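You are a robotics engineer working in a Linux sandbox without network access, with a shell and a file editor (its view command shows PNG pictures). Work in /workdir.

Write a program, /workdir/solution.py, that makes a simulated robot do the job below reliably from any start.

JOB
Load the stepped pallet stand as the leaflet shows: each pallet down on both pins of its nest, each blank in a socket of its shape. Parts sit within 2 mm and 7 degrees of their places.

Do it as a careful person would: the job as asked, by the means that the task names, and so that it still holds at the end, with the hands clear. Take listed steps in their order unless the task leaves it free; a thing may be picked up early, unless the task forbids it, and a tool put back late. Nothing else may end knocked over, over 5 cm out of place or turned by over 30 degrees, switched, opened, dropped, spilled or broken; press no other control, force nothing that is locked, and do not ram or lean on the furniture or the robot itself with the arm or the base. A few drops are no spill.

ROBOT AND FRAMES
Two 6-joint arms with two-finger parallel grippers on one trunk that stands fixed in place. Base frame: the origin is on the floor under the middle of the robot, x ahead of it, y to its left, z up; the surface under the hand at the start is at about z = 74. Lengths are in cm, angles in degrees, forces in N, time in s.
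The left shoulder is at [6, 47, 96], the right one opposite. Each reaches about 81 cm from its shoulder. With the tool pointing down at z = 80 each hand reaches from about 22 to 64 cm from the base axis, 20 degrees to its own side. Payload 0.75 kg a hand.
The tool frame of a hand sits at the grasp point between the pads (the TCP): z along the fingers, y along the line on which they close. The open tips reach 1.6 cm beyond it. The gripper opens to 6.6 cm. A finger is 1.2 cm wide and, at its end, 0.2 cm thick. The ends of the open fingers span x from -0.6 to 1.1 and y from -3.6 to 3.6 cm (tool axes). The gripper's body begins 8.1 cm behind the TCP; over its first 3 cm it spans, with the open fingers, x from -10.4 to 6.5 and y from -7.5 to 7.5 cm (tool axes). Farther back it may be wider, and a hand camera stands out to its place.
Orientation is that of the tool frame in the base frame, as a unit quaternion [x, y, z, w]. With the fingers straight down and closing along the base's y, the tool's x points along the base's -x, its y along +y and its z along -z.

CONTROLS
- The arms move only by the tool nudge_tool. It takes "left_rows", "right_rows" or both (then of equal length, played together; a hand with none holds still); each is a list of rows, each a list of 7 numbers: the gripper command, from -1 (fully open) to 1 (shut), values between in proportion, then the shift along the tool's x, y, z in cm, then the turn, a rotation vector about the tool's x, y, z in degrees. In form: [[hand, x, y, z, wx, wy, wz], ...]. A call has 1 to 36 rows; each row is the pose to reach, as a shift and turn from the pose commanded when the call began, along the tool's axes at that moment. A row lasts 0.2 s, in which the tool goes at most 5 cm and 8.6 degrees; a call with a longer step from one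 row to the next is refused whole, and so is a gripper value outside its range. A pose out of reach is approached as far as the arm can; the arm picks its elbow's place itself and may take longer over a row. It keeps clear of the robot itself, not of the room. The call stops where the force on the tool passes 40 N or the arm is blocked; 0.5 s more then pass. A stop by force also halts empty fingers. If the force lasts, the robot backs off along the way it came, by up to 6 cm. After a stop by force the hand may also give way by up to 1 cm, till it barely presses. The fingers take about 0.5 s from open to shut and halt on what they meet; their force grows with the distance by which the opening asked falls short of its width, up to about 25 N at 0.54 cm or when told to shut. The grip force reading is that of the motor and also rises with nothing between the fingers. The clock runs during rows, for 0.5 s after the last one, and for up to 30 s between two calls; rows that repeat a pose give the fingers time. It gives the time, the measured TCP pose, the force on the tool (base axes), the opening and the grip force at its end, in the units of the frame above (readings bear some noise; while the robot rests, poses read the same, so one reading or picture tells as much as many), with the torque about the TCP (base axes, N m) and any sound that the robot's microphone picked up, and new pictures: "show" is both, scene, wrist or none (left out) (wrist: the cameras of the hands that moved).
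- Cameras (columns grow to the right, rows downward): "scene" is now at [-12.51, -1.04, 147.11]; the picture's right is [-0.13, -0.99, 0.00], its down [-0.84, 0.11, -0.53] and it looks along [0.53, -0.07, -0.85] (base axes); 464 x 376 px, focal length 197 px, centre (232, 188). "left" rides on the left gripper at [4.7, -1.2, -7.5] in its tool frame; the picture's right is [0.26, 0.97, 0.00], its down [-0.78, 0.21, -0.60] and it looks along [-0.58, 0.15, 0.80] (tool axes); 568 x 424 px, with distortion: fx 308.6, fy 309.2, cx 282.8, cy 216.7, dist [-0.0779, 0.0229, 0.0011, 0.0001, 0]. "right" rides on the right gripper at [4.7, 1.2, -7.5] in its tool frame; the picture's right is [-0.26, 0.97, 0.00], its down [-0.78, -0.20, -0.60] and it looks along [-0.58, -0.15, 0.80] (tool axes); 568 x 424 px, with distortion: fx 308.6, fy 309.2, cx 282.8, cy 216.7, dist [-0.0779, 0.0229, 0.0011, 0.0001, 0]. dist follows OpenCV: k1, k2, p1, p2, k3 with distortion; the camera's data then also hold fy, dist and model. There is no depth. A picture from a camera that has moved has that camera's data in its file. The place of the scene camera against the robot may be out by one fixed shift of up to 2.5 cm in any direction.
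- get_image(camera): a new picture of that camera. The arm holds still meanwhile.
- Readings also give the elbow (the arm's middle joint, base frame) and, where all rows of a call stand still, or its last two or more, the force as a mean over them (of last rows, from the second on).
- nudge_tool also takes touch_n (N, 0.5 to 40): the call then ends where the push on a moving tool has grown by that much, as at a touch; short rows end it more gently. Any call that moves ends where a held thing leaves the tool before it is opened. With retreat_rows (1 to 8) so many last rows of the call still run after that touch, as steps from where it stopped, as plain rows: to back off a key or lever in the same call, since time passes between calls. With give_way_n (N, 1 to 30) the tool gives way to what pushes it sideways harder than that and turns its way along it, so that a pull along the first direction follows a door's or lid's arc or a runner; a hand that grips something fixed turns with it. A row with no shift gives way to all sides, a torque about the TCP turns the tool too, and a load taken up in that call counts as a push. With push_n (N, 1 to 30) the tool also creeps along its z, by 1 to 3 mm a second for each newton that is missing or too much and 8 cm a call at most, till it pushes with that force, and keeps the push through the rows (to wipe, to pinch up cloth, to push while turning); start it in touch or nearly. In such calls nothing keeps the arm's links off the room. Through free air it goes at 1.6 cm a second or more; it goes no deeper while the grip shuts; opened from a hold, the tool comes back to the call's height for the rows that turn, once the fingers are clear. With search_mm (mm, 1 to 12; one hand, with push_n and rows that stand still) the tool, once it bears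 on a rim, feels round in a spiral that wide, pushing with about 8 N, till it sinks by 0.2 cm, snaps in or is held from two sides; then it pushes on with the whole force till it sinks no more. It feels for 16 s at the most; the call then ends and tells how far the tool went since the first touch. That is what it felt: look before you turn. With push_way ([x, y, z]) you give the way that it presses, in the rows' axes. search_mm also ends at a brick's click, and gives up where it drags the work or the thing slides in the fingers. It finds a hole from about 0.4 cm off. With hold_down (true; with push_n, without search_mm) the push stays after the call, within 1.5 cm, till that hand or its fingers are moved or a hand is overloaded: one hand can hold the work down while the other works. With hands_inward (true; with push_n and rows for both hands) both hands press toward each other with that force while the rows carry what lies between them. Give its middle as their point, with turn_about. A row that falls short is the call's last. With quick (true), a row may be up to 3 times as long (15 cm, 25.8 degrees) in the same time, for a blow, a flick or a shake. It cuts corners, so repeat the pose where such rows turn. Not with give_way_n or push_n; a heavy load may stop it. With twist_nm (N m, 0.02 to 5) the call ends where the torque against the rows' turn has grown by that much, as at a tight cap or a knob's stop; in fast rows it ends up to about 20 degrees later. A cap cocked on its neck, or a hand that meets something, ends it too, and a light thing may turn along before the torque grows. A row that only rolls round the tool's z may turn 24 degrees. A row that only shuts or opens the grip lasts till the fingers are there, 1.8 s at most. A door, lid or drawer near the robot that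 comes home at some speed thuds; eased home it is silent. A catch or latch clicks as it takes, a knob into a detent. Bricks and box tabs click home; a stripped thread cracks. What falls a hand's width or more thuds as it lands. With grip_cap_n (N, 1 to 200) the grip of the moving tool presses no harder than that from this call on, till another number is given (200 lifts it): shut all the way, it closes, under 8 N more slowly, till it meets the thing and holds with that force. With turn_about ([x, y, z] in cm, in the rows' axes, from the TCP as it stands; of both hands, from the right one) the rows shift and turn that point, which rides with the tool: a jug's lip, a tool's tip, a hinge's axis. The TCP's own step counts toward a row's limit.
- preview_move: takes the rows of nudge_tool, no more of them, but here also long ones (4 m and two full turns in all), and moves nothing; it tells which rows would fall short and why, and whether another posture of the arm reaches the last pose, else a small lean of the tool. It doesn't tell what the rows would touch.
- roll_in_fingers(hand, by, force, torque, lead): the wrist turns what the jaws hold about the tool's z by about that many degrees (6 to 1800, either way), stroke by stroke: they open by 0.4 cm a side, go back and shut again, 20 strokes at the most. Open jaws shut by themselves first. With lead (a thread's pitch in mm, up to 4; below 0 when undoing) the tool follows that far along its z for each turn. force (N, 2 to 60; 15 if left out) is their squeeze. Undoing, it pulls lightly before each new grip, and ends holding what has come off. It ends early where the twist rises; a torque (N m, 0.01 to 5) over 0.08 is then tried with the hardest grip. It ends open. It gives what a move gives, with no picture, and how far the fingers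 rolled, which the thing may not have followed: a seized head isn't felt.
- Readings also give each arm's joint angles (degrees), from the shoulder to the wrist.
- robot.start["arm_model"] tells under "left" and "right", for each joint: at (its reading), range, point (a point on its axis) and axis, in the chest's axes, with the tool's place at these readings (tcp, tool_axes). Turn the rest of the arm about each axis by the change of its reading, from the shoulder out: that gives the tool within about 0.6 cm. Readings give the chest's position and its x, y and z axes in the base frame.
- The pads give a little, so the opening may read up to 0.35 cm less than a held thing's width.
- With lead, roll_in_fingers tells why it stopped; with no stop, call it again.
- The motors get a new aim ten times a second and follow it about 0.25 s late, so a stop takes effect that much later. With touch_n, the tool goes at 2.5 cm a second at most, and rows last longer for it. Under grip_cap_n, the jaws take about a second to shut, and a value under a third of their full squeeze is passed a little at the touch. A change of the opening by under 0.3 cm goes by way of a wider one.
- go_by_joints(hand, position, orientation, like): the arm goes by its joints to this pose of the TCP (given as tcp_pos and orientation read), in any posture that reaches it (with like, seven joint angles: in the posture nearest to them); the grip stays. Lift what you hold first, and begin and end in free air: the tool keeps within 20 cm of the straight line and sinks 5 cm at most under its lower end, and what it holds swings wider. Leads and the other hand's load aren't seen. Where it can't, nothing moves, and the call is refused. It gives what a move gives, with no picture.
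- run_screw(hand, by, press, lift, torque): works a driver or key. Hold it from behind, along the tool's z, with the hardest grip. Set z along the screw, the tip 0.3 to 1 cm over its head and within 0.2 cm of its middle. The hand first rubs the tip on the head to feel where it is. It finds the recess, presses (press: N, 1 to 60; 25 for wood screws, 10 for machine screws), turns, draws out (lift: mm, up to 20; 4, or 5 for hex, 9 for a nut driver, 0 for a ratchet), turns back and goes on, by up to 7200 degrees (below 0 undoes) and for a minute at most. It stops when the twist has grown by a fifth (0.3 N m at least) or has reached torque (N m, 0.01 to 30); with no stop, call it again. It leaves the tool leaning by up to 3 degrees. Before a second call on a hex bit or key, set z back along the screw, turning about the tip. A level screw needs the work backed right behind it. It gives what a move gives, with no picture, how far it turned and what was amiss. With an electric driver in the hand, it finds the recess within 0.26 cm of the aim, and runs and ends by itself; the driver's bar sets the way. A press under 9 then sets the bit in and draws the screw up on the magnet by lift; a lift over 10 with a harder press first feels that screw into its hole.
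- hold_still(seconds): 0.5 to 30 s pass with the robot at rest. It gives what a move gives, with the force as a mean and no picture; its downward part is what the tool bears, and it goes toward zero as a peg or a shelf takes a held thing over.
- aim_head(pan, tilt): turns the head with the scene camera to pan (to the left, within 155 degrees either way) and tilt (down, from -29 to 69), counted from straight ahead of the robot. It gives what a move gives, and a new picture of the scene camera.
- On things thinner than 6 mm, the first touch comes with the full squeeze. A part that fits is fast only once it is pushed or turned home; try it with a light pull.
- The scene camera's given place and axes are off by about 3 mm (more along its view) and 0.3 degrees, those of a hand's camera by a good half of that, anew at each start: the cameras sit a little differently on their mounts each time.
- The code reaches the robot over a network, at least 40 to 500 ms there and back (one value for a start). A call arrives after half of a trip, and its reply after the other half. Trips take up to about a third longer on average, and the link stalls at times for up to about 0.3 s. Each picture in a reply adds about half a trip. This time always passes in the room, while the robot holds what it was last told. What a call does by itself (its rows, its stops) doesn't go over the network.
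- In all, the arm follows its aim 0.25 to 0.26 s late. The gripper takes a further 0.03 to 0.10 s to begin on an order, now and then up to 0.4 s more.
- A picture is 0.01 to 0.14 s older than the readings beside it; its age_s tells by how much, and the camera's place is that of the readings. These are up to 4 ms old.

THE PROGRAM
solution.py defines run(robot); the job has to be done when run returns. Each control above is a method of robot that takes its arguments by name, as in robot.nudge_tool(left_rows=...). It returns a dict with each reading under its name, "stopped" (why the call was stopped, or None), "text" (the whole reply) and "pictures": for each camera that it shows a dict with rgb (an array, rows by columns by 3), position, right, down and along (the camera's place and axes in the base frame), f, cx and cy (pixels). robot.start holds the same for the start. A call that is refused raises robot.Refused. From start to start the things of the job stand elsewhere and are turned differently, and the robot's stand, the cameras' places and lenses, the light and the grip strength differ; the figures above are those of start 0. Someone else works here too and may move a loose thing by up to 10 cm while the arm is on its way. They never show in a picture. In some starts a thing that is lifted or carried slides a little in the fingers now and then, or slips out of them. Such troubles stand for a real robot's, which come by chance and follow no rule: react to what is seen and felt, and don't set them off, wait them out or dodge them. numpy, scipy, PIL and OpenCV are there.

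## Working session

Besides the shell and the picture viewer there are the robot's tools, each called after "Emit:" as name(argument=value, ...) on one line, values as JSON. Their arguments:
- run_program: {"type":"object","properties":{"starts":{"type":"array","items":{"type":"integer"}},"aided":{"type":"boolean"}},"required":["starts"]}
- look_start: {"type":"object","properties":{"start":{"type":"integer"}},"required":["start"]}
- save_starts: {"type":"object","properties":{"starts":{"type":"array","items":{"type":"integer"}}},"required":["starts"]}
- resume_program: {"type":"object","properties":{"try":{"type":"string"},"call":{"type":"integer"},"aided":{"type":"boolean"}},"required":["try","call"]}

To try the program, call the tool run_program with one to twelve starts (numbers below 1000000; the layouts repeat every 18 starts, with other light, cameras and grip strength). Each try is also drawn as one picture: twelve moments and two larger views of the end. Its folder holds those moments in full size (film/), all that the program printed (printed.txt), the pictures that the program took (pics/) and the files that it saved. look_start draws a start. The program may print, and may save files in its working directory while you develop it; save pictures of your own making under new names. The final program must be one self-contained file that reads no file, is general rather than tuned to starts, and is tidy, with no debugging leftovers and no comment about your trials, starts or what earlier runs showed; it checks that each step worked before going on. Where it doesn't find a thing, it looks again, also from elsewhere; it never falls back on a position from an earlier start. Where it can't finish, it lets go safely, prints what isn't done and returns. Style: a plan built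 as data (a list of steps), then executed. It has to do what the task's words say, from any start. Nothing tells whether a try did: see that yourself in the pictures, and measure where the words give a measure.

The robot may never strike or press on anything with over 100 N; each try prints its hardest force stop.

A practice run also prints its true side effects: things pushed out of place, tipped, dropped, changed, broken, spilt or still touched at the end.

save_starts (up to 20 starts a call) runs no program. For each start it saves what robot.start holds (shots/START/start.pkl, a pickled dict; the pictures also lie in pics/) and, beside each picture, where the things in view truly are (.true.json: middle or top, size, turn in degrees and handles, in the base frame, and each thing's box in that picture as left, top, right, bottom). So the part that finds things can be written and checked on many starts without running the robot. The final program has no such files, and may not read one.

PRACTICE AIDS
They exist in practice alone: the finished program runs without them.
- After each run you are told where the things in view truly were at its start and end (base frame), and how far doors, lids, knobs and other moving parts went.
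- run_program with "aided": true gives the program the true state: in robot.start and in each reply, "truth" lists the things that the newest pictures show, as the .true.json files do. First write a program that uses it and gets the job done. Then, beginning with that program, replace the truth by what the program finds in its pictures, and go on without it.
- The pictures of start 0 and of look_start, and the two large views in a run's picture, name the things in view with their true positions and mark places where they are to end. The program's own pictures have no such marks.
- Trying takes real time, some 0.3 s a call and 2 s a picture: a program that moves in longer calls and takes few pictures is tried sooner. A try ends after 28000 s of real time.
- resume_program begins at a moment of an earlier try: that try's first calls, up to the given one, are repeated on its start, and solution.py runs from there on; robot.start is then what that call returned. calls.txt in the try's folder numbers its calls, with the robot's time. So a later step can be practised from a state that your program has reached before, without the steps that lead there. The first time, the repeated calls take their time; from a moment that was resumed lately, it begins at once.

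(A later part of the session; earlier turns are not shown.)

View /tmp/m.png

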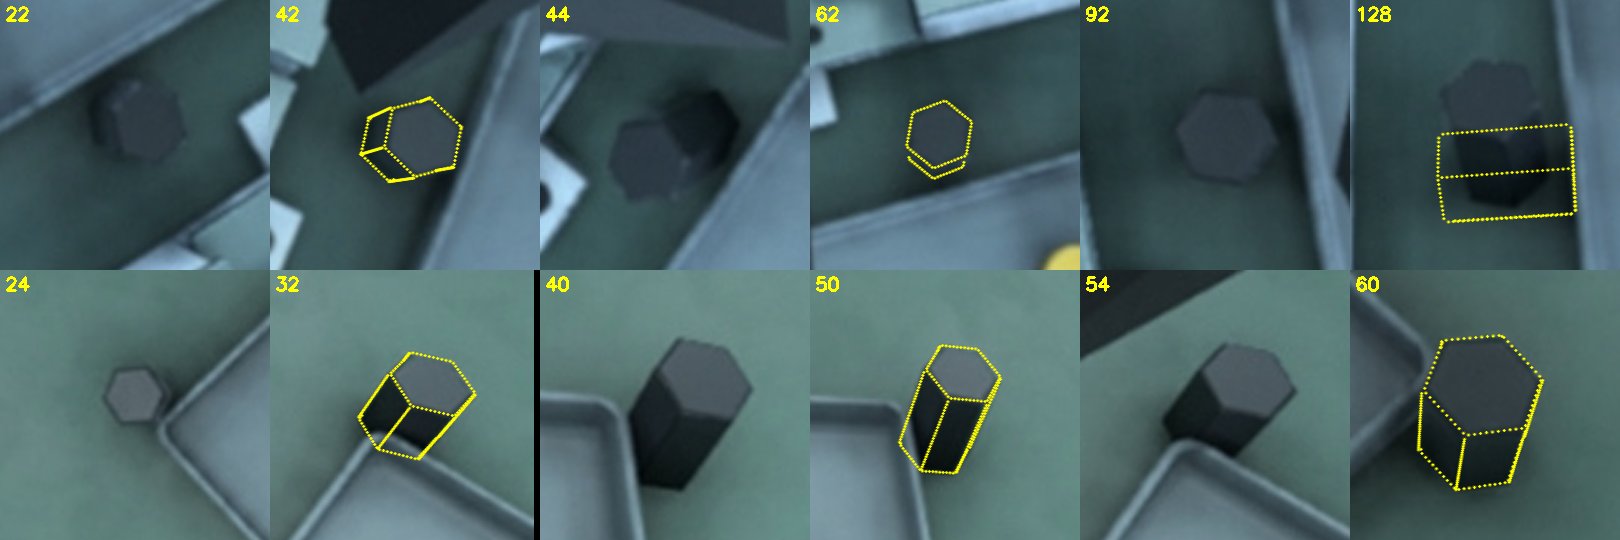

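```bash
cd /workdir && ls && wc -l src/*.py && cat build.sh && cat src/00_head.py src/10_geometry.py src/20_models.py
```

```text
__pycache__
build.sh
dev
pics
runs
shots
solution.py
src
start0
t1.py
t2.py
t3.py
   14 src/00_head.py
  189 src/10_geometry.py
  196 src/20_models.py
  174 src/30_vision.py
   98 src/35_find.py
  293 src/40_arm.py
  124 src/45_room.py
  181 src/50_parts.py
  188 src/55_world.py
  113 src/60_grasp.py
  184 src/70_scout.py
  204 src/80_loader.py
   30 src/90_run.py
 1988 total
#!/bin/sh
# usage: build.sh [extra files]  -> development build
cd /workdir; (cat src/00_head.py dev/tracer.py; for f in src/[1-9]*.py "$@"; do echo; echo; cat $f; done) > solution.py; python3 dev/lint.py solution.py
"""Loads the stepped pallet stand as its leaflet shows.

Lengths are in cm; a pose is a 4 x 4 matrix.  The arms' readings only bring a
hand near its work.  The last millimetres are steered by fitting models of the
held part and of its seat to one and the same picture of the hand's camera.
"""
import itertools
from collections import namedtuple

import cv2
import numpy as np
from scipy.optimize import least_squares, linear_sum_assignment
from scipy.spatial import ConvexHull
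from scipy.spatial.transform import Rotation
# ------------------------------------------------------------------ geometry

X, Y, Z = np.eye(3)


def norm(v):
    return np.sqrt(np.sum(np.square(v), axis=-1))


def unit(v):
    return v / np.maximum(norm(v), 1e-9)[..., None]


def wrap(angle, period=360.0):
    return (angle + period / 2) % period - period / 2


def pose(at=(0, 0, 0), turn=(0, 0, 0)):
    """A pose from a place and a rotation vector in degrees."""
    frame = np.eye(4)
    frame[:3, :3] = cv2.Rodrigues(np.radians(np.asarray(turn, float)))[0]
    frame[:3, 3] = at
    return frame


def turn_of(frame):
    return Rotation.from_matrix(frame[:3, :3]).as_rotvec(degrees=True)


def inverse(frame):
    back = np.eye(4)
    back[:3, :3] = frame[:3, :3].T
    back[:3, 3] = -frame[:3, 3] @ frame[:3, :3]
    return back


def carry(frame, points):
    return np.asarray(points) @ frame[:3, :3].T + frame[:3, 3]


def moved(frame, shift=(0, 0, 0), turn=(0, 0, 0)):
    """The frame shifted, and turned about its own origin, in the outer axes."""
    out = pose(turn=turn) @ frame
    out[:3, 3] = frame[:3, 3] + shift
    return out


def gap(start, end):
    """The shift and the turn with which moved() takes start to end."""
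    return end[:3, 3] - start[:3, 3], turn_of(end[:3, :3] @ start[:3, :3].T)


def yaw_of(frame):
    return np.degrees(np.arctan2(frame[1, 0], frame[0, 0]))


def tilt_of(frame):
    return np.degrees(np.arccos(np.clip(frame[2, 2], -1, 1)))


def rectangle(x0, x1, y0, y1):
    return np.array([[x0, y0], [x1, y0], [x1, y1], [x0, y1]], float)


def oblong(half_x, half_y):
    return rectangle(-half_x, half_x, -half_y, half_y)


def polygon(radius, corners, first=0.0):
    angles = np.radians(first + np.arange(corners) * 360 / corners)
    return radius * np.c_[np.cos(angles), np.sin(angles)]


def at_height(outline, z):
    return np.c_[outline, np.full(len(outline), float(z))]


class Shape:
    """A rigid thing: convex solids, and points along the edges that a camera sees."""

    def __init__(self, spacing=0.2):
        self.spacing = spacing
        self.points, self.ways = np.zeros((0, 3)), np.zeros((0, 3))
        self.planes, self.firsts, self.corners = np.zeros((0, 4)), [], []
        self.barrels = []

    def solid(self, corners):
        faces = np.unique(ConvexHull(corners).equations.round(6), axis=0)
        self.firsts.append(len(self.planes))
        self.planes = np.vstack([self.planes, faces])
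        self.corners.append(np.asarray(corners, float))
        return self

    def slab(self, outline, low, high):
        return self.solid(np.vstack([at_height(outline, low), at_height(outline, high)]))

    def _edge(self, points, ways):
        self.points = np.vstack([self.points, points])
        self.ways = np.vstack([self.ways, np.broadcast_to(ways, points.shape)])

    def line(self, a, b):
        count = max(1, int(norm(b - a) / self.spacing + 0.3137))
        self._edge(a + np.outer((np.arange(count) + 0.5) / count, b - a), unit(b - a))

    def loop(self, outline, z):
        ring = at_height(outline, z)
        for a, b in zip(ring, np.roll(ring, 1, axis=0)):
            self.line(a, b)

    def uprights(self, outline, low, high):
        for a, b in zip(at_height(outline, low), at_height(outline, high)):
            self.line(a, b)

    def wall(self, outline, low, high):
        self.loop(outline, low)
        self.loop(outline, high)
        self.uprights(outline, low, high)

    def circle(self, centre, radius, count):
        spokes = at_height(polygon(1, count), 0)
        self._edge(np.asarray(centre) + radius * spokes, np.cross(Z, spokes))

    def barrel(self, centre, radius, low, high):
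        """An upright cylinder, whose two outline edges depend on the viewpoint."""
        self.barrels.append((np.asarray(centre, float), radius, low, high))

    def join(self, other, at):
        """Takes in another shape, shifted but not turned."""
        self._edge(other.points + at, other.ways)
        self.firsts += [first + len(self.planes) for first in other.firsts]
        self.planes = np.vstack([self.planes, other.planes @ pose(-at)])
        self.corners += [corners + at for corners in other.corners]
        for centre, radius, low, high in other.barrels:
            self.barrel(centre + at[:2], radius, low + at[2], high + at[2])
        return self

    def edges(self, eye):
        points, ways = [self.points], [self.ways]
        for centre, radius, low, high in self.barrels:
            to_eye = eye[:2] - centre
            if norm(to_eye) < 1.5 * radius:
                continue
            count = max(3, int((high - low) / self.spacing + 0.3137))
            heights = low + (np.arange(count) + 0.5) / count * (high - low)
            for side in (-1, 1):
                angle = np.arctan2(to_eye[1], to_eye[0]) + side * np.arccos(radius / norm(to_eye))
                foot = np.r_[centre + radius * np.array([np.cos(angle), np.sin(angle)]), 0]
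                points.append(foot + np.outer(heights, Z))
                ways.append(np.tile(Z, (count, 1)))
        return np.vstack(points), np.vstack(ways)

    def hides(self, points, eye, grown=-0.02):
        """Which of the points have one of the solids between them and the eye."""
        if not len(points):
            return np.zeros(0, bool)
        planes = self.planes.astype(np.float32)
        here = planes[:, :3] @ points.T.astype(np.float32) + planes[:, 3:] - np.float32(grown)
        there = (planes[:, :3] @ eye + planes[:, 3] - grown).astype(np.float32)[:, None]
        closing = here - there
        crossing = here / np.where(np.abs(closing) < 1e-6, np.float32(1e-6), closing)
        enter = np.maximum.reduceat(np.where(closing > -1e-6, crossing, 0), self.firsts)
        leave = np.minimum.reduceat(np.where(closing > -1e-6, 1, crossing), self.firsts)
        return (np.maximum(enter, 0) < np.minimum(leave, 1)).any(axis=0)

    def distance(self, points):
        """About how far each point lies outside the solids; below zero inside."""
        heights = self.planes[:, :3] @ points.T + self.planes[:, 3:]
        return np.maximum.reduceat(heights, self.firsts).min(axis=0)


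class Contour(Shape):
    """A prism with rounded edges, of which only the outline against the room is used."""

    def __init__(self, core, half_height, rounding):
        super().__init__(0.1)
        ball = np.vstack([at_height(polygon(np.cos(angle), 24), np.sin(angle)) for angle in np.linspace(0, np.pi / 2, 6)])
        upper = (at_height(core, half_height - rounding)[:, None] + rounding * ball).reshape(-1, 3)
        points = np.vstack([upper, -upper])
        self.hull = points[ConvexHull(points).vertices]
        self.slab(core, rounding - half_height, half_height - rounding)

    def edges(self, eye):
        links = self.hull - eye
        ring = self.hull[ConvexHull(links @ np.linalg.svd([eye])[2][1:].T / (links @ eye)[:, None]).vertices]
        ways = ring - np.roll(ring, 1, axis=0)
        ends = np.cumsum(norm(ways))
        marks = np.arange(0, ends[-1], self.spacing)
        side = np.searchsorted(ends, marks)
        return ring[side] - unit(ways[side]) * (ends[side] - marks)[:, None], unit(ways[side])
# ------------------------------------------------------------------ the things of the job

ROW_PITCH, ROW_RISE, COLUMN_PITCH, LOWEST_STEP = 8.2, 3.0, 10.0, 1.8
NEST_HEIGHT, PIN_OFFSET, PIN_HEIGHT = 1.8, 2.7, 1.4
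PLATE, PALLET_HEIGHT, BLANK_HEIGHT = 1.2, 2.4, 3.4
NESTS = [(row, column) for row in range(3) for column in range(3)]


def nest_pose(row, column):
    """The top of a nest in the stand's frame: x up the steps, z up from the bench."""
    return pose(((row - 1) * ROW_PITCH, (1 - column) * COLUMN_PITCH,
                 LOWEST_STEP + row * ROW_RISE + NEST_HEIGHT))


SCREWS = np.array([((row - 1) * ROW_PITCH, y, LOWEST_STEP + row * ROW_RISE + 0.03)
                   for row in range(3) for y in (14.1, 5, -5, -14.1)])


def stand_shape():
    shape = Shape(0.3)
    for screw in SCREWS:
        shape.circle(screw, 0.43, 20)
    for row in range(3):
        x, z = (row - 1) * ROW_PITCH, LOWEST_STEP + row * ROW_RISE
        tread = rectangle(x - 4.28, x + (3.78 if row == 2 else 4.4), -15.19, 15.19)
        shape.slab(tread, 0, z).loop(tread, z)
    for x, y in itertools.product((-9.5, 9.5), (-15.8, 15.8)):
        lug = oblong(1.4, 1.4) + (x, y)
        shape.slab(lug, 0, 0.6).loop(lug, 0.6)
    for nest in NESTS:
        *middle, top = nest_pose(*nest)[:3, 3]
        foot, floor = top - NEST_HEIGHT, top - 1.22
        block, groove = oblong(3.48, 2.09) + middle, oblong(0.81, 2.09) + middle
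        shape.slab(block, foot, floor).loop(block, foot)
        shape.uprights(block, foot, top)
        shape.loop(groove, floor)
        shape.uprights(groove, floor, top)
        for end in (-1, 1):
            pad = rectangle(end * 0.81, end * 3.48, -2.09, 2.09) + middle
            pin = np.add(middle, (end * PIN_OFFSET, 0))
            shape.slab(pad, foot, top - 0.02).loop(pad, top - 0.02)
            shape.slab(polygon(0.39, 6) + pin, top, top + 1.1).barrel(pin, 0.39, top, top + 0.9)
            shape.circle((*pin, top), 0.39, 12)
            shape.circle((*pin, top + PIN_HEIGHT), 0.23, 8)
    return shape


def pallet_shape(outer, inner):
    """A plate with two holes and a socket; x runs through the holes."""
    shape = Shape(0.15)
    plate, top = PLATE - 0.04, PALLET_HEIGHT - 0.05
    shape.slab(oblong(3.59, 2.29), 0.02, plate).wall(oblong(3.59, 2.29), 0.02, plate)
    for end, z in itertools.product((-1, 1), (0.02, plate)):
        shape.circle((end * PIN_OFFSET, 0, z), 0.425, 24)
    for k in range(len(outer)):
        shape.slab(np.array([outer[k - 1], outer[k], inner[k], inner[k - 1]]), plate - 0.1, top)
    if len(outer) > 6:
        for radius, z in itertools.product((norm(outer[0]), norm(inner[0] + inner[1]) / 2), (plate, top)):
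            shape.circle((0, 0, z), radius, 60)
        shape.barrel((0, 0), norm(outer[0]), plate, top)
    else:
        shape.wall(outer, plate, top)
        shape.wall(inner, plate, top)
    return shape


def blank_shape(outline):
    """A prism with bevelled ends; its origin is its middle."""
    shape, end = Shape(0.12), BLANK_HEIGHT / 2 - 0.05
    rim = outline * (1 - 0.04 / norm(outline))[:, None]
    shape.slab(rim, -end, end)
    if len(outline) > 6:
        for z in (-end, end):
            shape.circle((0, 0, z), norm(rim[0]), 60)
        shape.barrel((0, 0), norm(outline[0]), 0.05 - end, end - 0.05)
    else:
        for z in (-end, end):
            shape.loop(rim, z)
        shape.uprights(outline, 0.05 - end, end - 0.05)
    return shape


class Kind:
    """One sort of part.

    holds are the ways to pinch its sides: the bearing of the closing line, the width, the lowest and
    highest level that the fingertips may use, and a cost.  rests are the tilts at which it stays put.
    """

    def __init__(self, name, shape, turns, holds, rests, contour=None):
        self.name, self.shape, self.contour, self.holds = name, shape, contour or shape, holds
        corners = np.vstack(shape.corners)
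        self.corners = corners[ConvexHull(corners).vertices]
        self.middle = (corners.min(axis=0) + corners.max(axis=0)) / 2
        self.radius = norm(corners - self.middle).max()
        self.is_blank = norm(self.middle) < 0.1
        self.twins = np.array([pose(turn=360 / turns * k * Z) @ pose(turn=180 * flip * X)
                               for flip in range(1 + self.is_blank) for k in range(turns)])
        self.rests = [pose(turn=tilt) for tilt in ((0, 0, 0), *rests)]
        self.is_round = turns > 6

    def depth(self, frame):
        """How far its lowest point lies under its origin."""
        return -(self.corners @ frame[2, :3]).min() + (0.05 if self.is_blank else 0.02) * abs(frame[2, 2])

    def nearest_twin(self, frame, like):
        """Of the poses that look the same as frame, the one that is turned most like another."""
        twins = frame @ self.twins
        twin = twins[np.einsum("nij,ij->n", twins[:, :3, :3], like[:3, :3]).argmax()]
        return twin @ pose(turn=turn_of(inverse(twin) @ like) * Z) if self.is_round else twin


STAND = stand_shape()
TOPPLED = ((90, 0, 0), (0, 90, 0), (180, 0, 0))
BY_PLATE = (90, 4.6, 0, PLATE, 0)
ON_BOSS, OVER_SOCKET = (PLATE, PALLET_HEIGHT, 3), (-0.2, BLANK_HEIGHT / 2)
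KINDS = {
    "red": Kind("red pallet", pallet_shape(polygon(1.83, 16), polygon(1.3, 16)), 2,
                [BY_PLATE] + [(bearing, 3.66, *ON_BOSS) for bearing in range(0, 180, 30)], TOPPLED),
    "green": Kind("green pallet", pallet_shape(polygon(1.94, 6), polygon(1.32, 6)), 2,
                  [BY_PLATE] + [(bearing, 3.36, *ON_BOSS) for bearing in (30, 90, 150)], TOPPLED),
    "blue": Kind("blue pallet", pallet_shape(oblong(1.79, 2.07), oblong(1.16, 1.55)), 2,
                 [BY_PLATE, (0, 3.58, *ON_BOSS), (90, 4.14, *ON_BOSS)], TOPPLED),
    "brass": Kind("round blank", blank_shape(polygon(1.25, 24)), 24, [(90, 2.5, *OVER_SOCKET, 0)], TOPPLED[:1],
                  Contour(polygon(1.1, 48), BLANK_HEIGHT / 2, 0.15)),
    "steel": Kind("hexagon blank", blank_shape(polygon(1.27, 6)), 6,
                  [(90, 2.2, *OVER_SOCKET, 0), (0, 2.54, *OVER_SOCKET, 6)], TOPPLED[:1],
                  Contour(polygon(1.16, 6), BLANK_HEIGHT / 2, 0.1)),
    "aluminium": Kind("aluminium block", blank_shape(oblong(1.1, 1.5)), 2,
                      [(0, 2.2, *OVER_SOCKET, 0), (90, 3.0, *OVER_SOCKET, 0)], TOPPLED[:2],
                      Contour(oblong(0.95, 1.35), BLANK_HEIGHT / 2, 0.15))}
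BLANK_FOR = {"red": "brass", "green": "steel", "blue": "aluminium"}

# The leaflet's board stands on the bench with x to its right; on its face, y runs upward.
BOARD_WIDTH, BOARD_HEIGHT = 42.5, 30.2
BOARD_FACE = pose((-BOARD_WIDTH / 2, 0, -0.4), 61 * X)
PLAN_MIDDLE, PLAN_PITCH = np.array([34.8, 4.7]), np.array([2.95, 2.42])


def plan_spot(row, column):
    """Where on the face the leaflet's view from above draws a nest."""
    return np.r_[PLAN_MIDDLE + PLAN_PITCH * (column - 1, row - 1), 0]


def board_shape():
    shape, face = Shape(0.5), rectangle(0, BOARD_WIDTH, 0, BOARD_HEIGHT)
    shape.solid(carry(BOARD_FACE, np.vstack([at_height(face, -0.4), at_height(face, 0)])))
    for outline in [face] + [oblong(0.66, 1.05) + plan_spot(*nest)[:2] for nest in NESTS]:
        ring = carry(BOARD_FACE, at_height(outline, 0))
        for a, b in zip(ring, np.roll(ring, 1, axis=0)):
            shape.line(a, b)
    return shape


BOARD = board_shape()

TRAY_HALF, TRAY_RIM, TRAY_FLOOR = np.array([12.5, 11.5]), 1.6, 0.4


def tray_shape():
    shape, outer, inner = Shape(0.5), oblong(*TRAY_HALF), oblong(*TRAY_HALF - 0.5)
    for k in range(4):
        shape.slab(np.array([outer[k - 1], outer[k], inner[k], inner[k - 1]]), 0, TRAY_RIM)
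    shape.loop(oblong(*TRAY_HALF - 0.2), TRAY_RIM)
    return shape


TRAY = tray_shape()

# A finger's corners: along the tool's x, outward from its gripping face, along the tool's z.
TIP = np.array([0.35, 0, 1.58])
BLADE = np.array([[0.86, 0, 1.6], [-0.12, 0, 1.6], [0.82, 0.25, 1.6], [-0.12, 0.25, 1.6],
                  [-2.94, 0.77, -6], [-2.94, 3.7, -6], [2.1, 3.25, -5], [2.1, 0.66, -4.4]])
KNUCKLE = np.array([(x, y, z) for y in (0.66, 3.9) for x, z in (
    (-2.94, -6), (-2.94, -8.1), (1.5, -8.1), (2.55, -5.6), (2.76, -5.0), (2.65, -4.6), (1.9, -4.0))])


def on_finger(points, side, opening):
    return (np.asarray(points) + opening / 2 * Y) * (1, side, 1)


def fingers_shape(opening):
    shape = Shape(0.1)
    for side in (-1, 1):
        shape.solid(on_finger(BLADE, side, opening)).solid(on_finger(KNUCKLE, side, opening))
    return shape


def finger_outlines(opening):
    """Only the fingers' edges that stand out against the room."""
    shape = Shape(0.1).slab(oblong(1, 1), -21, -20)
    for side in (-1, 1):
        for ends in (((0.7, 0, 1.58), (0.04, 0, 1.58)), ((-0.228, 0.014, 1.3), (-2.194, 0.565, -4)),
                     ((0.87, 0.372, 1.3), (1.515, 1.866, -2))):
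            shape.line(*on_finger(ends, side, opening))
    return shape
```

```bash
cd /workdir && cat src/30_vision.py src/35_find.py
```

```text
# ------------------------------------------------------------------ pictures

Fit = namedtuple("Fit", "pose share count spread")


def blurred(image, width):
    return cv2.GaussianBlur(image.astype(np.float32), (0, 0), width)


def disc(radius):
    return cv2.getStructuringElement(cv2.MORPH_ELLIPSE, (2 * int(radius) + 1,) * 2)


def widened(mask, radius):
    return cv2.dilate(mask.astype(np.uint8), disc(radius)) > 0


def slopes_of(tone):
    return [cv2.Scharr(tone, -1, *order, scale=1 / 32) for order in ((1, 0), (0, 1))]


def grain_of(tone, faint):
    """Edges as complex numbers: of size 0 to 1, at twice the angle of their normals."""
    right, down = slopes_of(tone)
    grain = np.square(right + 1j * down).sum(axis=2)
    return grain / (abs(grain) + faint ** 2)


class View:
    """One picture with its lens."""

    def __init__(self, picture):
        self.rgb = np.ascontiguousarray(picture["rgb"], dtype=np.uint8)
        self.size = np.array(self.rgb.shape[1::-1])
        self.focal = np.array([picture["f"], picture.get("fy", picture["f"])])
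        self.centre = np.array([picture["cx"], picture["cy"]])
        self.bend = np.asarray(picture.get("dist", np.zeros(5)), float)
        axes = np.array([picture["right"], picture["down"], picture["along"]]).T
        self.read = pose(picture["position"], turn_of(axes))
        self.free = np.ones(self.rgb.shape[:2], bool)
        self.white = np.ones(3)
        tone = 16 * np.sqrt(self.rgb + 8.0)
        tint = tone - tone.mean(axis=2, keepdims=True)
        self.tone = blurred(tone + 2 * tint / np.sqrt(1 + np.square(norm(tint) / 25))[..., None], 0.7)
        self.slopes = slopes_of(self.tone)

    def pixels(self, points):
        """Where points, given in the camera's frame, lie in the picture."""
        flat = np.clip(points[..., :2] / np.maximum(points[..., 2:], 0.05), -3, 3)
        x, y = flat[..., 0], flat[..., 1]
        k1, k2, p1, p2, k3 = self.bend
        r2 = np.minimum(x * x + y * y, 3.0)
        radial = 1 + r2 * (k1 + r2 * (k2 + r2 * k3))
        bent = np.stack([x * radial + 2 * p1 * x * y + p2 * (r2 + 2 * x * x),
                         y * radial + 2 * p2 * x * y + p1 * (r2 + 2 * y * y)], axis=-1)
        return bent * self.focal + self.centre

    def rays(self, pixels):
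        pixels = np.asarray(pixels, float).reshape(-1, 2)
        rays = at_height((pixels - self.centre) / self.focal, 1)
        for _ in range(8):
            rays[:, :2] += (pixels - self.pixels(rays)) / self.focal
        return unit(rays)

    def shows(self, pixels, border=3):
        inside = ((pixels >= border) & (pixels <= self.size - 1 - border)).all(axis=-1)
        spot = np.clip(np.rint(pixels), 0, self.size - 1).astype(int)
        return inside & self.free[spot[..., 1], spot[..., 0]]

    def covered(self, solids):
        """The pixels that some convex solids take up, each given by its corners in the camera's frame."""
        mask = np.zeros(self.free.shape, np.uint8)
        for corners in solids:
            if np.ptp(corners, axis=0).max() > 12:
                parts = np.linspace(0, 1, 12)[:, None, None, None]
                corners = (corners + parts * (corners[:, None] - corners)).reshape(-1, 3)
            corners = corners[corners[:, 2] > 0.4 * norm(corners)]
            if len(corners) > 2:
                cv2.fillConvexPoly(mask, cv2.convexHull(np.rint(self.pixels(corners)).astype(np.int32)), 1)
        return mask > 0

    def outline(self, shape, frame, others=()):
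        """The visible edge points of a shape, with their pixels and normals."""
        eye = inverse(frame)[:3, 3]
        points, ways = shape.edges(eye)
        seen = carry(frame, points)
        keep = np.flatnonzero((seen[:, 2] > 2) & self.shows(self.pixels(seen)))
        for other, place in others:
            back = inverse(place)
            keep = keep[~other.hides(carry(back, seen[keep]), back[:3, 3], 0.08)]
        keep = keep[~shape.hides(points[keep], eye)]
        pixels = self.pixels(seen[keep])
        along = self.pixels(seen[keep] + 0.01 * ways[keep] @ frame[:3, :3].T) - pixels
        long_enough = norm(along) * seen[keep, 2] > 0.002 * self.focal[0]
        normals = unit(along)[:, ::-1] * [-1, 1]
        self.kept = keep[long_enough]  # DEV
        return points[keep][long_enough], pixels[long_enough], normals[long_enough]

    def contrast(self, pixels, normals):
        """The strength of the picture's edges across the normals, and along them."""
        grid = pixels.astype(np.float32)
        right, down = (cv2.remap(slope, grid, None, cv2.INTER_CUBIC) for slope in self.slopes)
        nx, ny = normals[..., :1], normals[..., 1:]
        return norm(right * nx + down * ny), norm(right * ny - down * nx)

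    def crossings(self, pixels, normals, reach):
        """Offsets and weights of the clearest edges met along each normal."""
        steps = np.arange(-reach - 1, reach + 1.1, 0.5 if reach < 5 else 1.0)
        probes = pixels[:, None] + steps[None, :, None] * normals[:, None]
        across, along = self.contrast(probes, normals[:, None].astype(np.float32))
        before, here, after = across[:, :-2], across[:, 1:-1], across[:, 2:]
        peak = (here > before) & (here >= after) & (here > 2 * along[:, 1:-1])
        peak &= self.shows(probes[:, 1:-1], 1)
        weight = np.where(peak & (here > 1.2), here ** 2 / (here ** 2 + 3.5 ** 2), 0)
        fine = 0.5 * (after - before) / np.maximum(2 * here - before - after, 1e-6)
        offset = steps[1:-1] + np.clip(fine, -1, 1) * (steps[1] - steps[0])
        best = np.argsort(-weight, axis=1)[:, :5]
        return np.take_along_axis(offset, best, 1), np.take_along_axis(weight, best, 1)

    def search(self, shape, guesses, span, others=()):
        """Slides guessed poses across the picture by up to span cm; gives where they match, best first."""
        scale, half = 7, int(7 * (span + 7))
        middle = self.pixels(guesses[0][:3, 3])
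        zoom = scale * max(guesses[0][2, 3], 5) / self.focal[0]
        warp, size = np.c_[zoom * np.eye(2), half - zoom * middle], (2 * half, 2 * half)
        tone = blurred(self.tone, 0.45 / zoom) if zoom < 0.7 else self.tone
        grain = grain_of(cv2.warpAffine(tone, warp, size, borderMode=cv2.BORDER_REPLICATE), 3)
        known = cv2.warpAffine(self.free.astype(np.uint8), warp, size) > 0
        layers = [np.where(known, np.maximum((grain * 1j ** (-k / 2)).real, 0) ** 2, 0.2) for k in range(8)]
        layers = np.array([blurred(layer, 1.0) for layer in layers])
        steps = np.arange(-int(scale * span / 2), int(scale * span / 2) + 1) * 2
        shifts = np.array(list(itertools.product(steps, steps)))
        matches = []
        for guess in guesses:
            _, pixels, normals = self.outline(shape, guess, others)
            if len(pixels) < 20:
                continue
            layer = np.rint(np.arctan2(normals[::2, 1], normals[::2, 0]) * 8 / np.pi).astype(int) % 8
            spots = (np.rint(half + zoom * (pixels[::2] - middle)).astype(int) + shifts[:, None]).clip(0, 2 * half - 1)
            scores = layers[layer, spots[..., 1], spots[..., 0]].sum(axis=1) / (len(layer) + 10)
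            before, after = self.rays([middle, middle + shifts[scores.argmax()] / zoom])
            matches.append((scores.max(), moved(guess, (after / after[2] - before / before[2]) * guess[2, 3])))
        return [frame for _, frame in sorted(matches, key=lambda match: -match[0])]

    def fit(self, shape, guess, slack, reaches=(8, 4, 2), others=(), anchor=None, axes=np.eye(3)):
        """Moves a shape from a guessed pose in the camera's frame onto the picture's edges.

        slack says how far it may stray from anchor, along and about the rows of axes (in its own frame).
        """
        frame, anchor = guess, guess if anchor is None else anchor
        springs = np.kron(np.eye(2), axes) / np.asarray(slack, float)[:, None]
        stiffness = springs.T @ springs
        for reach in reaches:
            points, pixels, normals = self.outline(shape, frame, others)
            if len(points) < 12:
                return Fit(guess, 0.0, 0, np.linalg.inv(stiffness))
            offsets, weights = self.crossings(pixels, normals, reach)
            motions = np.concatenate([np.broadcast_to(np.eye(3), (len(points), 3, 3)),
                                      np.radians(np.cross(np.eye(3), points[:, None]))], axis=1)
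            nudged = self.pixels(carry(frame, points[:, None] + 1e-3 * motions))
            slope = 1e3 * np.einsum("nkc,nc->nk", nudged - pixels[:, None], normals)
            for blur in reach * np.array([0.6, 0.6, 0.45, 0.45, 0.3, 0.3]):
                went = np.sum((self.pixels(carry(frame, points)) - pixels) * normals, axis=1)
                misses = offsets - went[:, None]
                belief = weights * np.exp(-0.5 * (misses / blur) ** 2)
                belief *= weights / (belief.sum(axis=1, keepdims=True) + 0.15)
                trust = 1 / (3 * blur ** 2)
                knowledge = trust * slope.T @ (slope * belief.sum(axis=1)[:, None]) + stiffness
                home = inverse(frame) @ anchor
                pull = trust * slope.T @ (belief * misses).sum(axis=1)
                step = np.linalg.solve(knowledge, pull + stiffness @ np.r_[home[:3, 3], turn_of(home)])
                frame = frame @ pose(step[:3], step[3:])
        found = (weights * np.exp(-0.5 * (misses / 0.9) ** 2)).max(axis=1)
        return Fit(frame, found.mean(), len(found), np.linalg.inv(knowledge))
# ------------------------------------------------------------------ finding the stand and the leaflet

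def blobs(mask, smallest):
    """The pixels of each patch of a mask."""
    count, labels, stats, _ = cv2.connectedComponentsWithStats(mask.astype(np.uint8))
    for k in range(1, count):
        left, top, width, height, area = stats[k]
        if area >= smallest:
            yield np.argwhere(labels[top:top + height, left:left + width] == k)[:, ::-1] + (left, top)


def on_level(view, camera, pixels, z):
    """Where the rays through some pixels meet a level plane."""
    rays = view.rays(pixels) @ camera[:3, :3].T
    return camera[:3, 3] + rays * ((z - camera[2, 3]) / np.minimum(rays[:, 2:], -0.02))


def screw_heads(view):
    grey = blurred(view.rgb.mean(axis=2), 0.8)
    around = cv2.morphologyEx(grey, cv2.MORPH_CLOSE, np.ones((25, 25)))
    heads = []
    for patch in blobs((grey < 0.6 * around) & view.free, 5):
        short, long = np.linalg.eigvalsh(np.cov(patch.T) + np.eye(2) / 12)
        if long < 7 * short and len(patch) > 9.5 * np.sqrt(short * long):
            heads.append(patch.mean(axis=0))
    return np.reshape(heads, (-1, 2))


def find_stand(view, camera, bench):
    """The stand's pose in the camera's frame, from the pattern of its screw heads."""
    heads = screw_heads(view)
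    if len(heads) < 5:
        return None
    guesses = {}
    for first, second in ((k, k + 1) for k in range(12) if k % 4 < 3):
        spots = on_level(view, camera, heads, bench + SCREWS[first, 2])
        links = spots[:, None] - spots[None]
        length = SCREWS[first, 1] - SCREWS[second, 1]
        for a, b in np.argwhere((abs(norm(links) - length) < 1.2) & (links[..., 1] > 0.5 * length)):
            yaw = np.degrees(np.arctan2(-links[a, b, 0], links[a, b, 1]))
            frame = (inverse(camera) @ pose((spots[a] + spots[b]) / 2, yaw * Z)
                     @ pose(-(SCREWS[first] + SCREWS[second]) / 2))
            misses = norm(view.pixels(carry(frame, SCREWS))[:, None] - heads)
            pairs = tuple((k, misses[k].argmin()) for k in range(12) if misses[k].min() < 9)
            if len(pairs) >= 5:
                guesses[pairs] = frame
    fits = []
    for pairs in sorted(guesses, key=len, reverse=True)[:5]:
        screws, matches = np.array(pairs).T

        def misfit(step, frame=guesses[pairs], screws=screws, matches=matches):
            drawn = view.pixels(carry(frame @ pose(step[:3], step[3:]), SCREWS[screws]))
            return np.r_[(drawn - heads[matches]).ravel(), 0.2 * step]

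        step = least_squares(misfit, np.zeros(6), loss="soft_l1").x
        fits.append(view.fit(STAND, guesses[pairs] @ pose(step[:3], step[3:]), [2] * 3 + [5] * 3, (5, 3, 2)))
    fits = [fit for fit in fits if fit.share > 0.5 and fit.count > 1100]
    return max(fits, key=lambda fit: (fit.share - 0.4) * fit.count, default=None)


def colour_masks(view):
    """Which pixels have the pallets' colours and that of brass."""
    hue, saturation, value = cv2.split(cv2.cvtColor(blurred(view.rgb / view.white, 0.8), cv2.COLOR_RGB2HSV))
    vivid = view.free & (saturation * value > 14)
    return {name: vivid & (abs(wrap(hue - middle)) < width) & (saturation > least)
            for name, middle, width, least in (("red", 356, 20, 0.4), ("green", 135, 20, 0.33),
                                               ("blue", 222, 20, 0.33), ("brass", 46, 22, 0.42))}


def read_leaflet(view, camera, bench):
    """The board's pose, and the pallet colour that its view from above gives each nest."""
    masks = colour_masks(view)
    inks = blurred(np.dstack([masks[colour] for colour in BLANK_FOR]), 1)
    ends = carry(BOARD_FACE, [[plan_spot(*nest) + end * Y for end in (-0.72, 0.72)] for nest in NESTS])

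    def inked(points):
        spots = np.clip(np.rint(view.pixels(points)), 0, view.size - 1).astype(int)
        return inks[spots[..., 1], spots[..., 0]].mean(axis=-2)

    pixels = 2 * np.argwhere(widened(inks.max(axis=2) > 0.3, 6)[::2, ::2])[:, ::-1]
    if not len(pixels):
        return None
    guesses = []
    for yaw in range(-130, -49, 5):
        turned = pose(turn=yaw * Z)
        middle = carry(turned, ends.mean(axis=(0, 1)))
        feet = on_level(view, camera, pixels, bench + middle[2]) - middle
        on, between = (np.sqrt(inked(carry(inverse(camera), feet[:, None, None] + carry(turned, spots))).max(axis=2))
                       for spots in (ends, ends + PLAN_PITCH[0] / 2 * X))
        scores = (on - between).mean(axis=1)
        guesses.append((scores.max(), inverse(camera) @ pose(feet[scores.argmax()]) @ turned))
    fit = view.fit(BOARD, max(guesses, key=lambda guess: guess[0])[1], (2, 2, 0.5, 0.5, 0.5, 8), (20, 14, 8, 4, 2))
    shares = inked(carry(fit.pose, ends))
    colours = [list(BLANK_FOR)[k] for k in shares.argmax(axis=1)]
    trace("leaflet", share=fit.share, shares=shares)  # DEV
    if fit.share > 0.55 and shares.max(axis=1).min() > 0.25 and all(colours.count(c) == 3 for c in BLANK_FOR):
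        return camera @ fit.pose, dict(zip(NESTS, colours))
    return None
```

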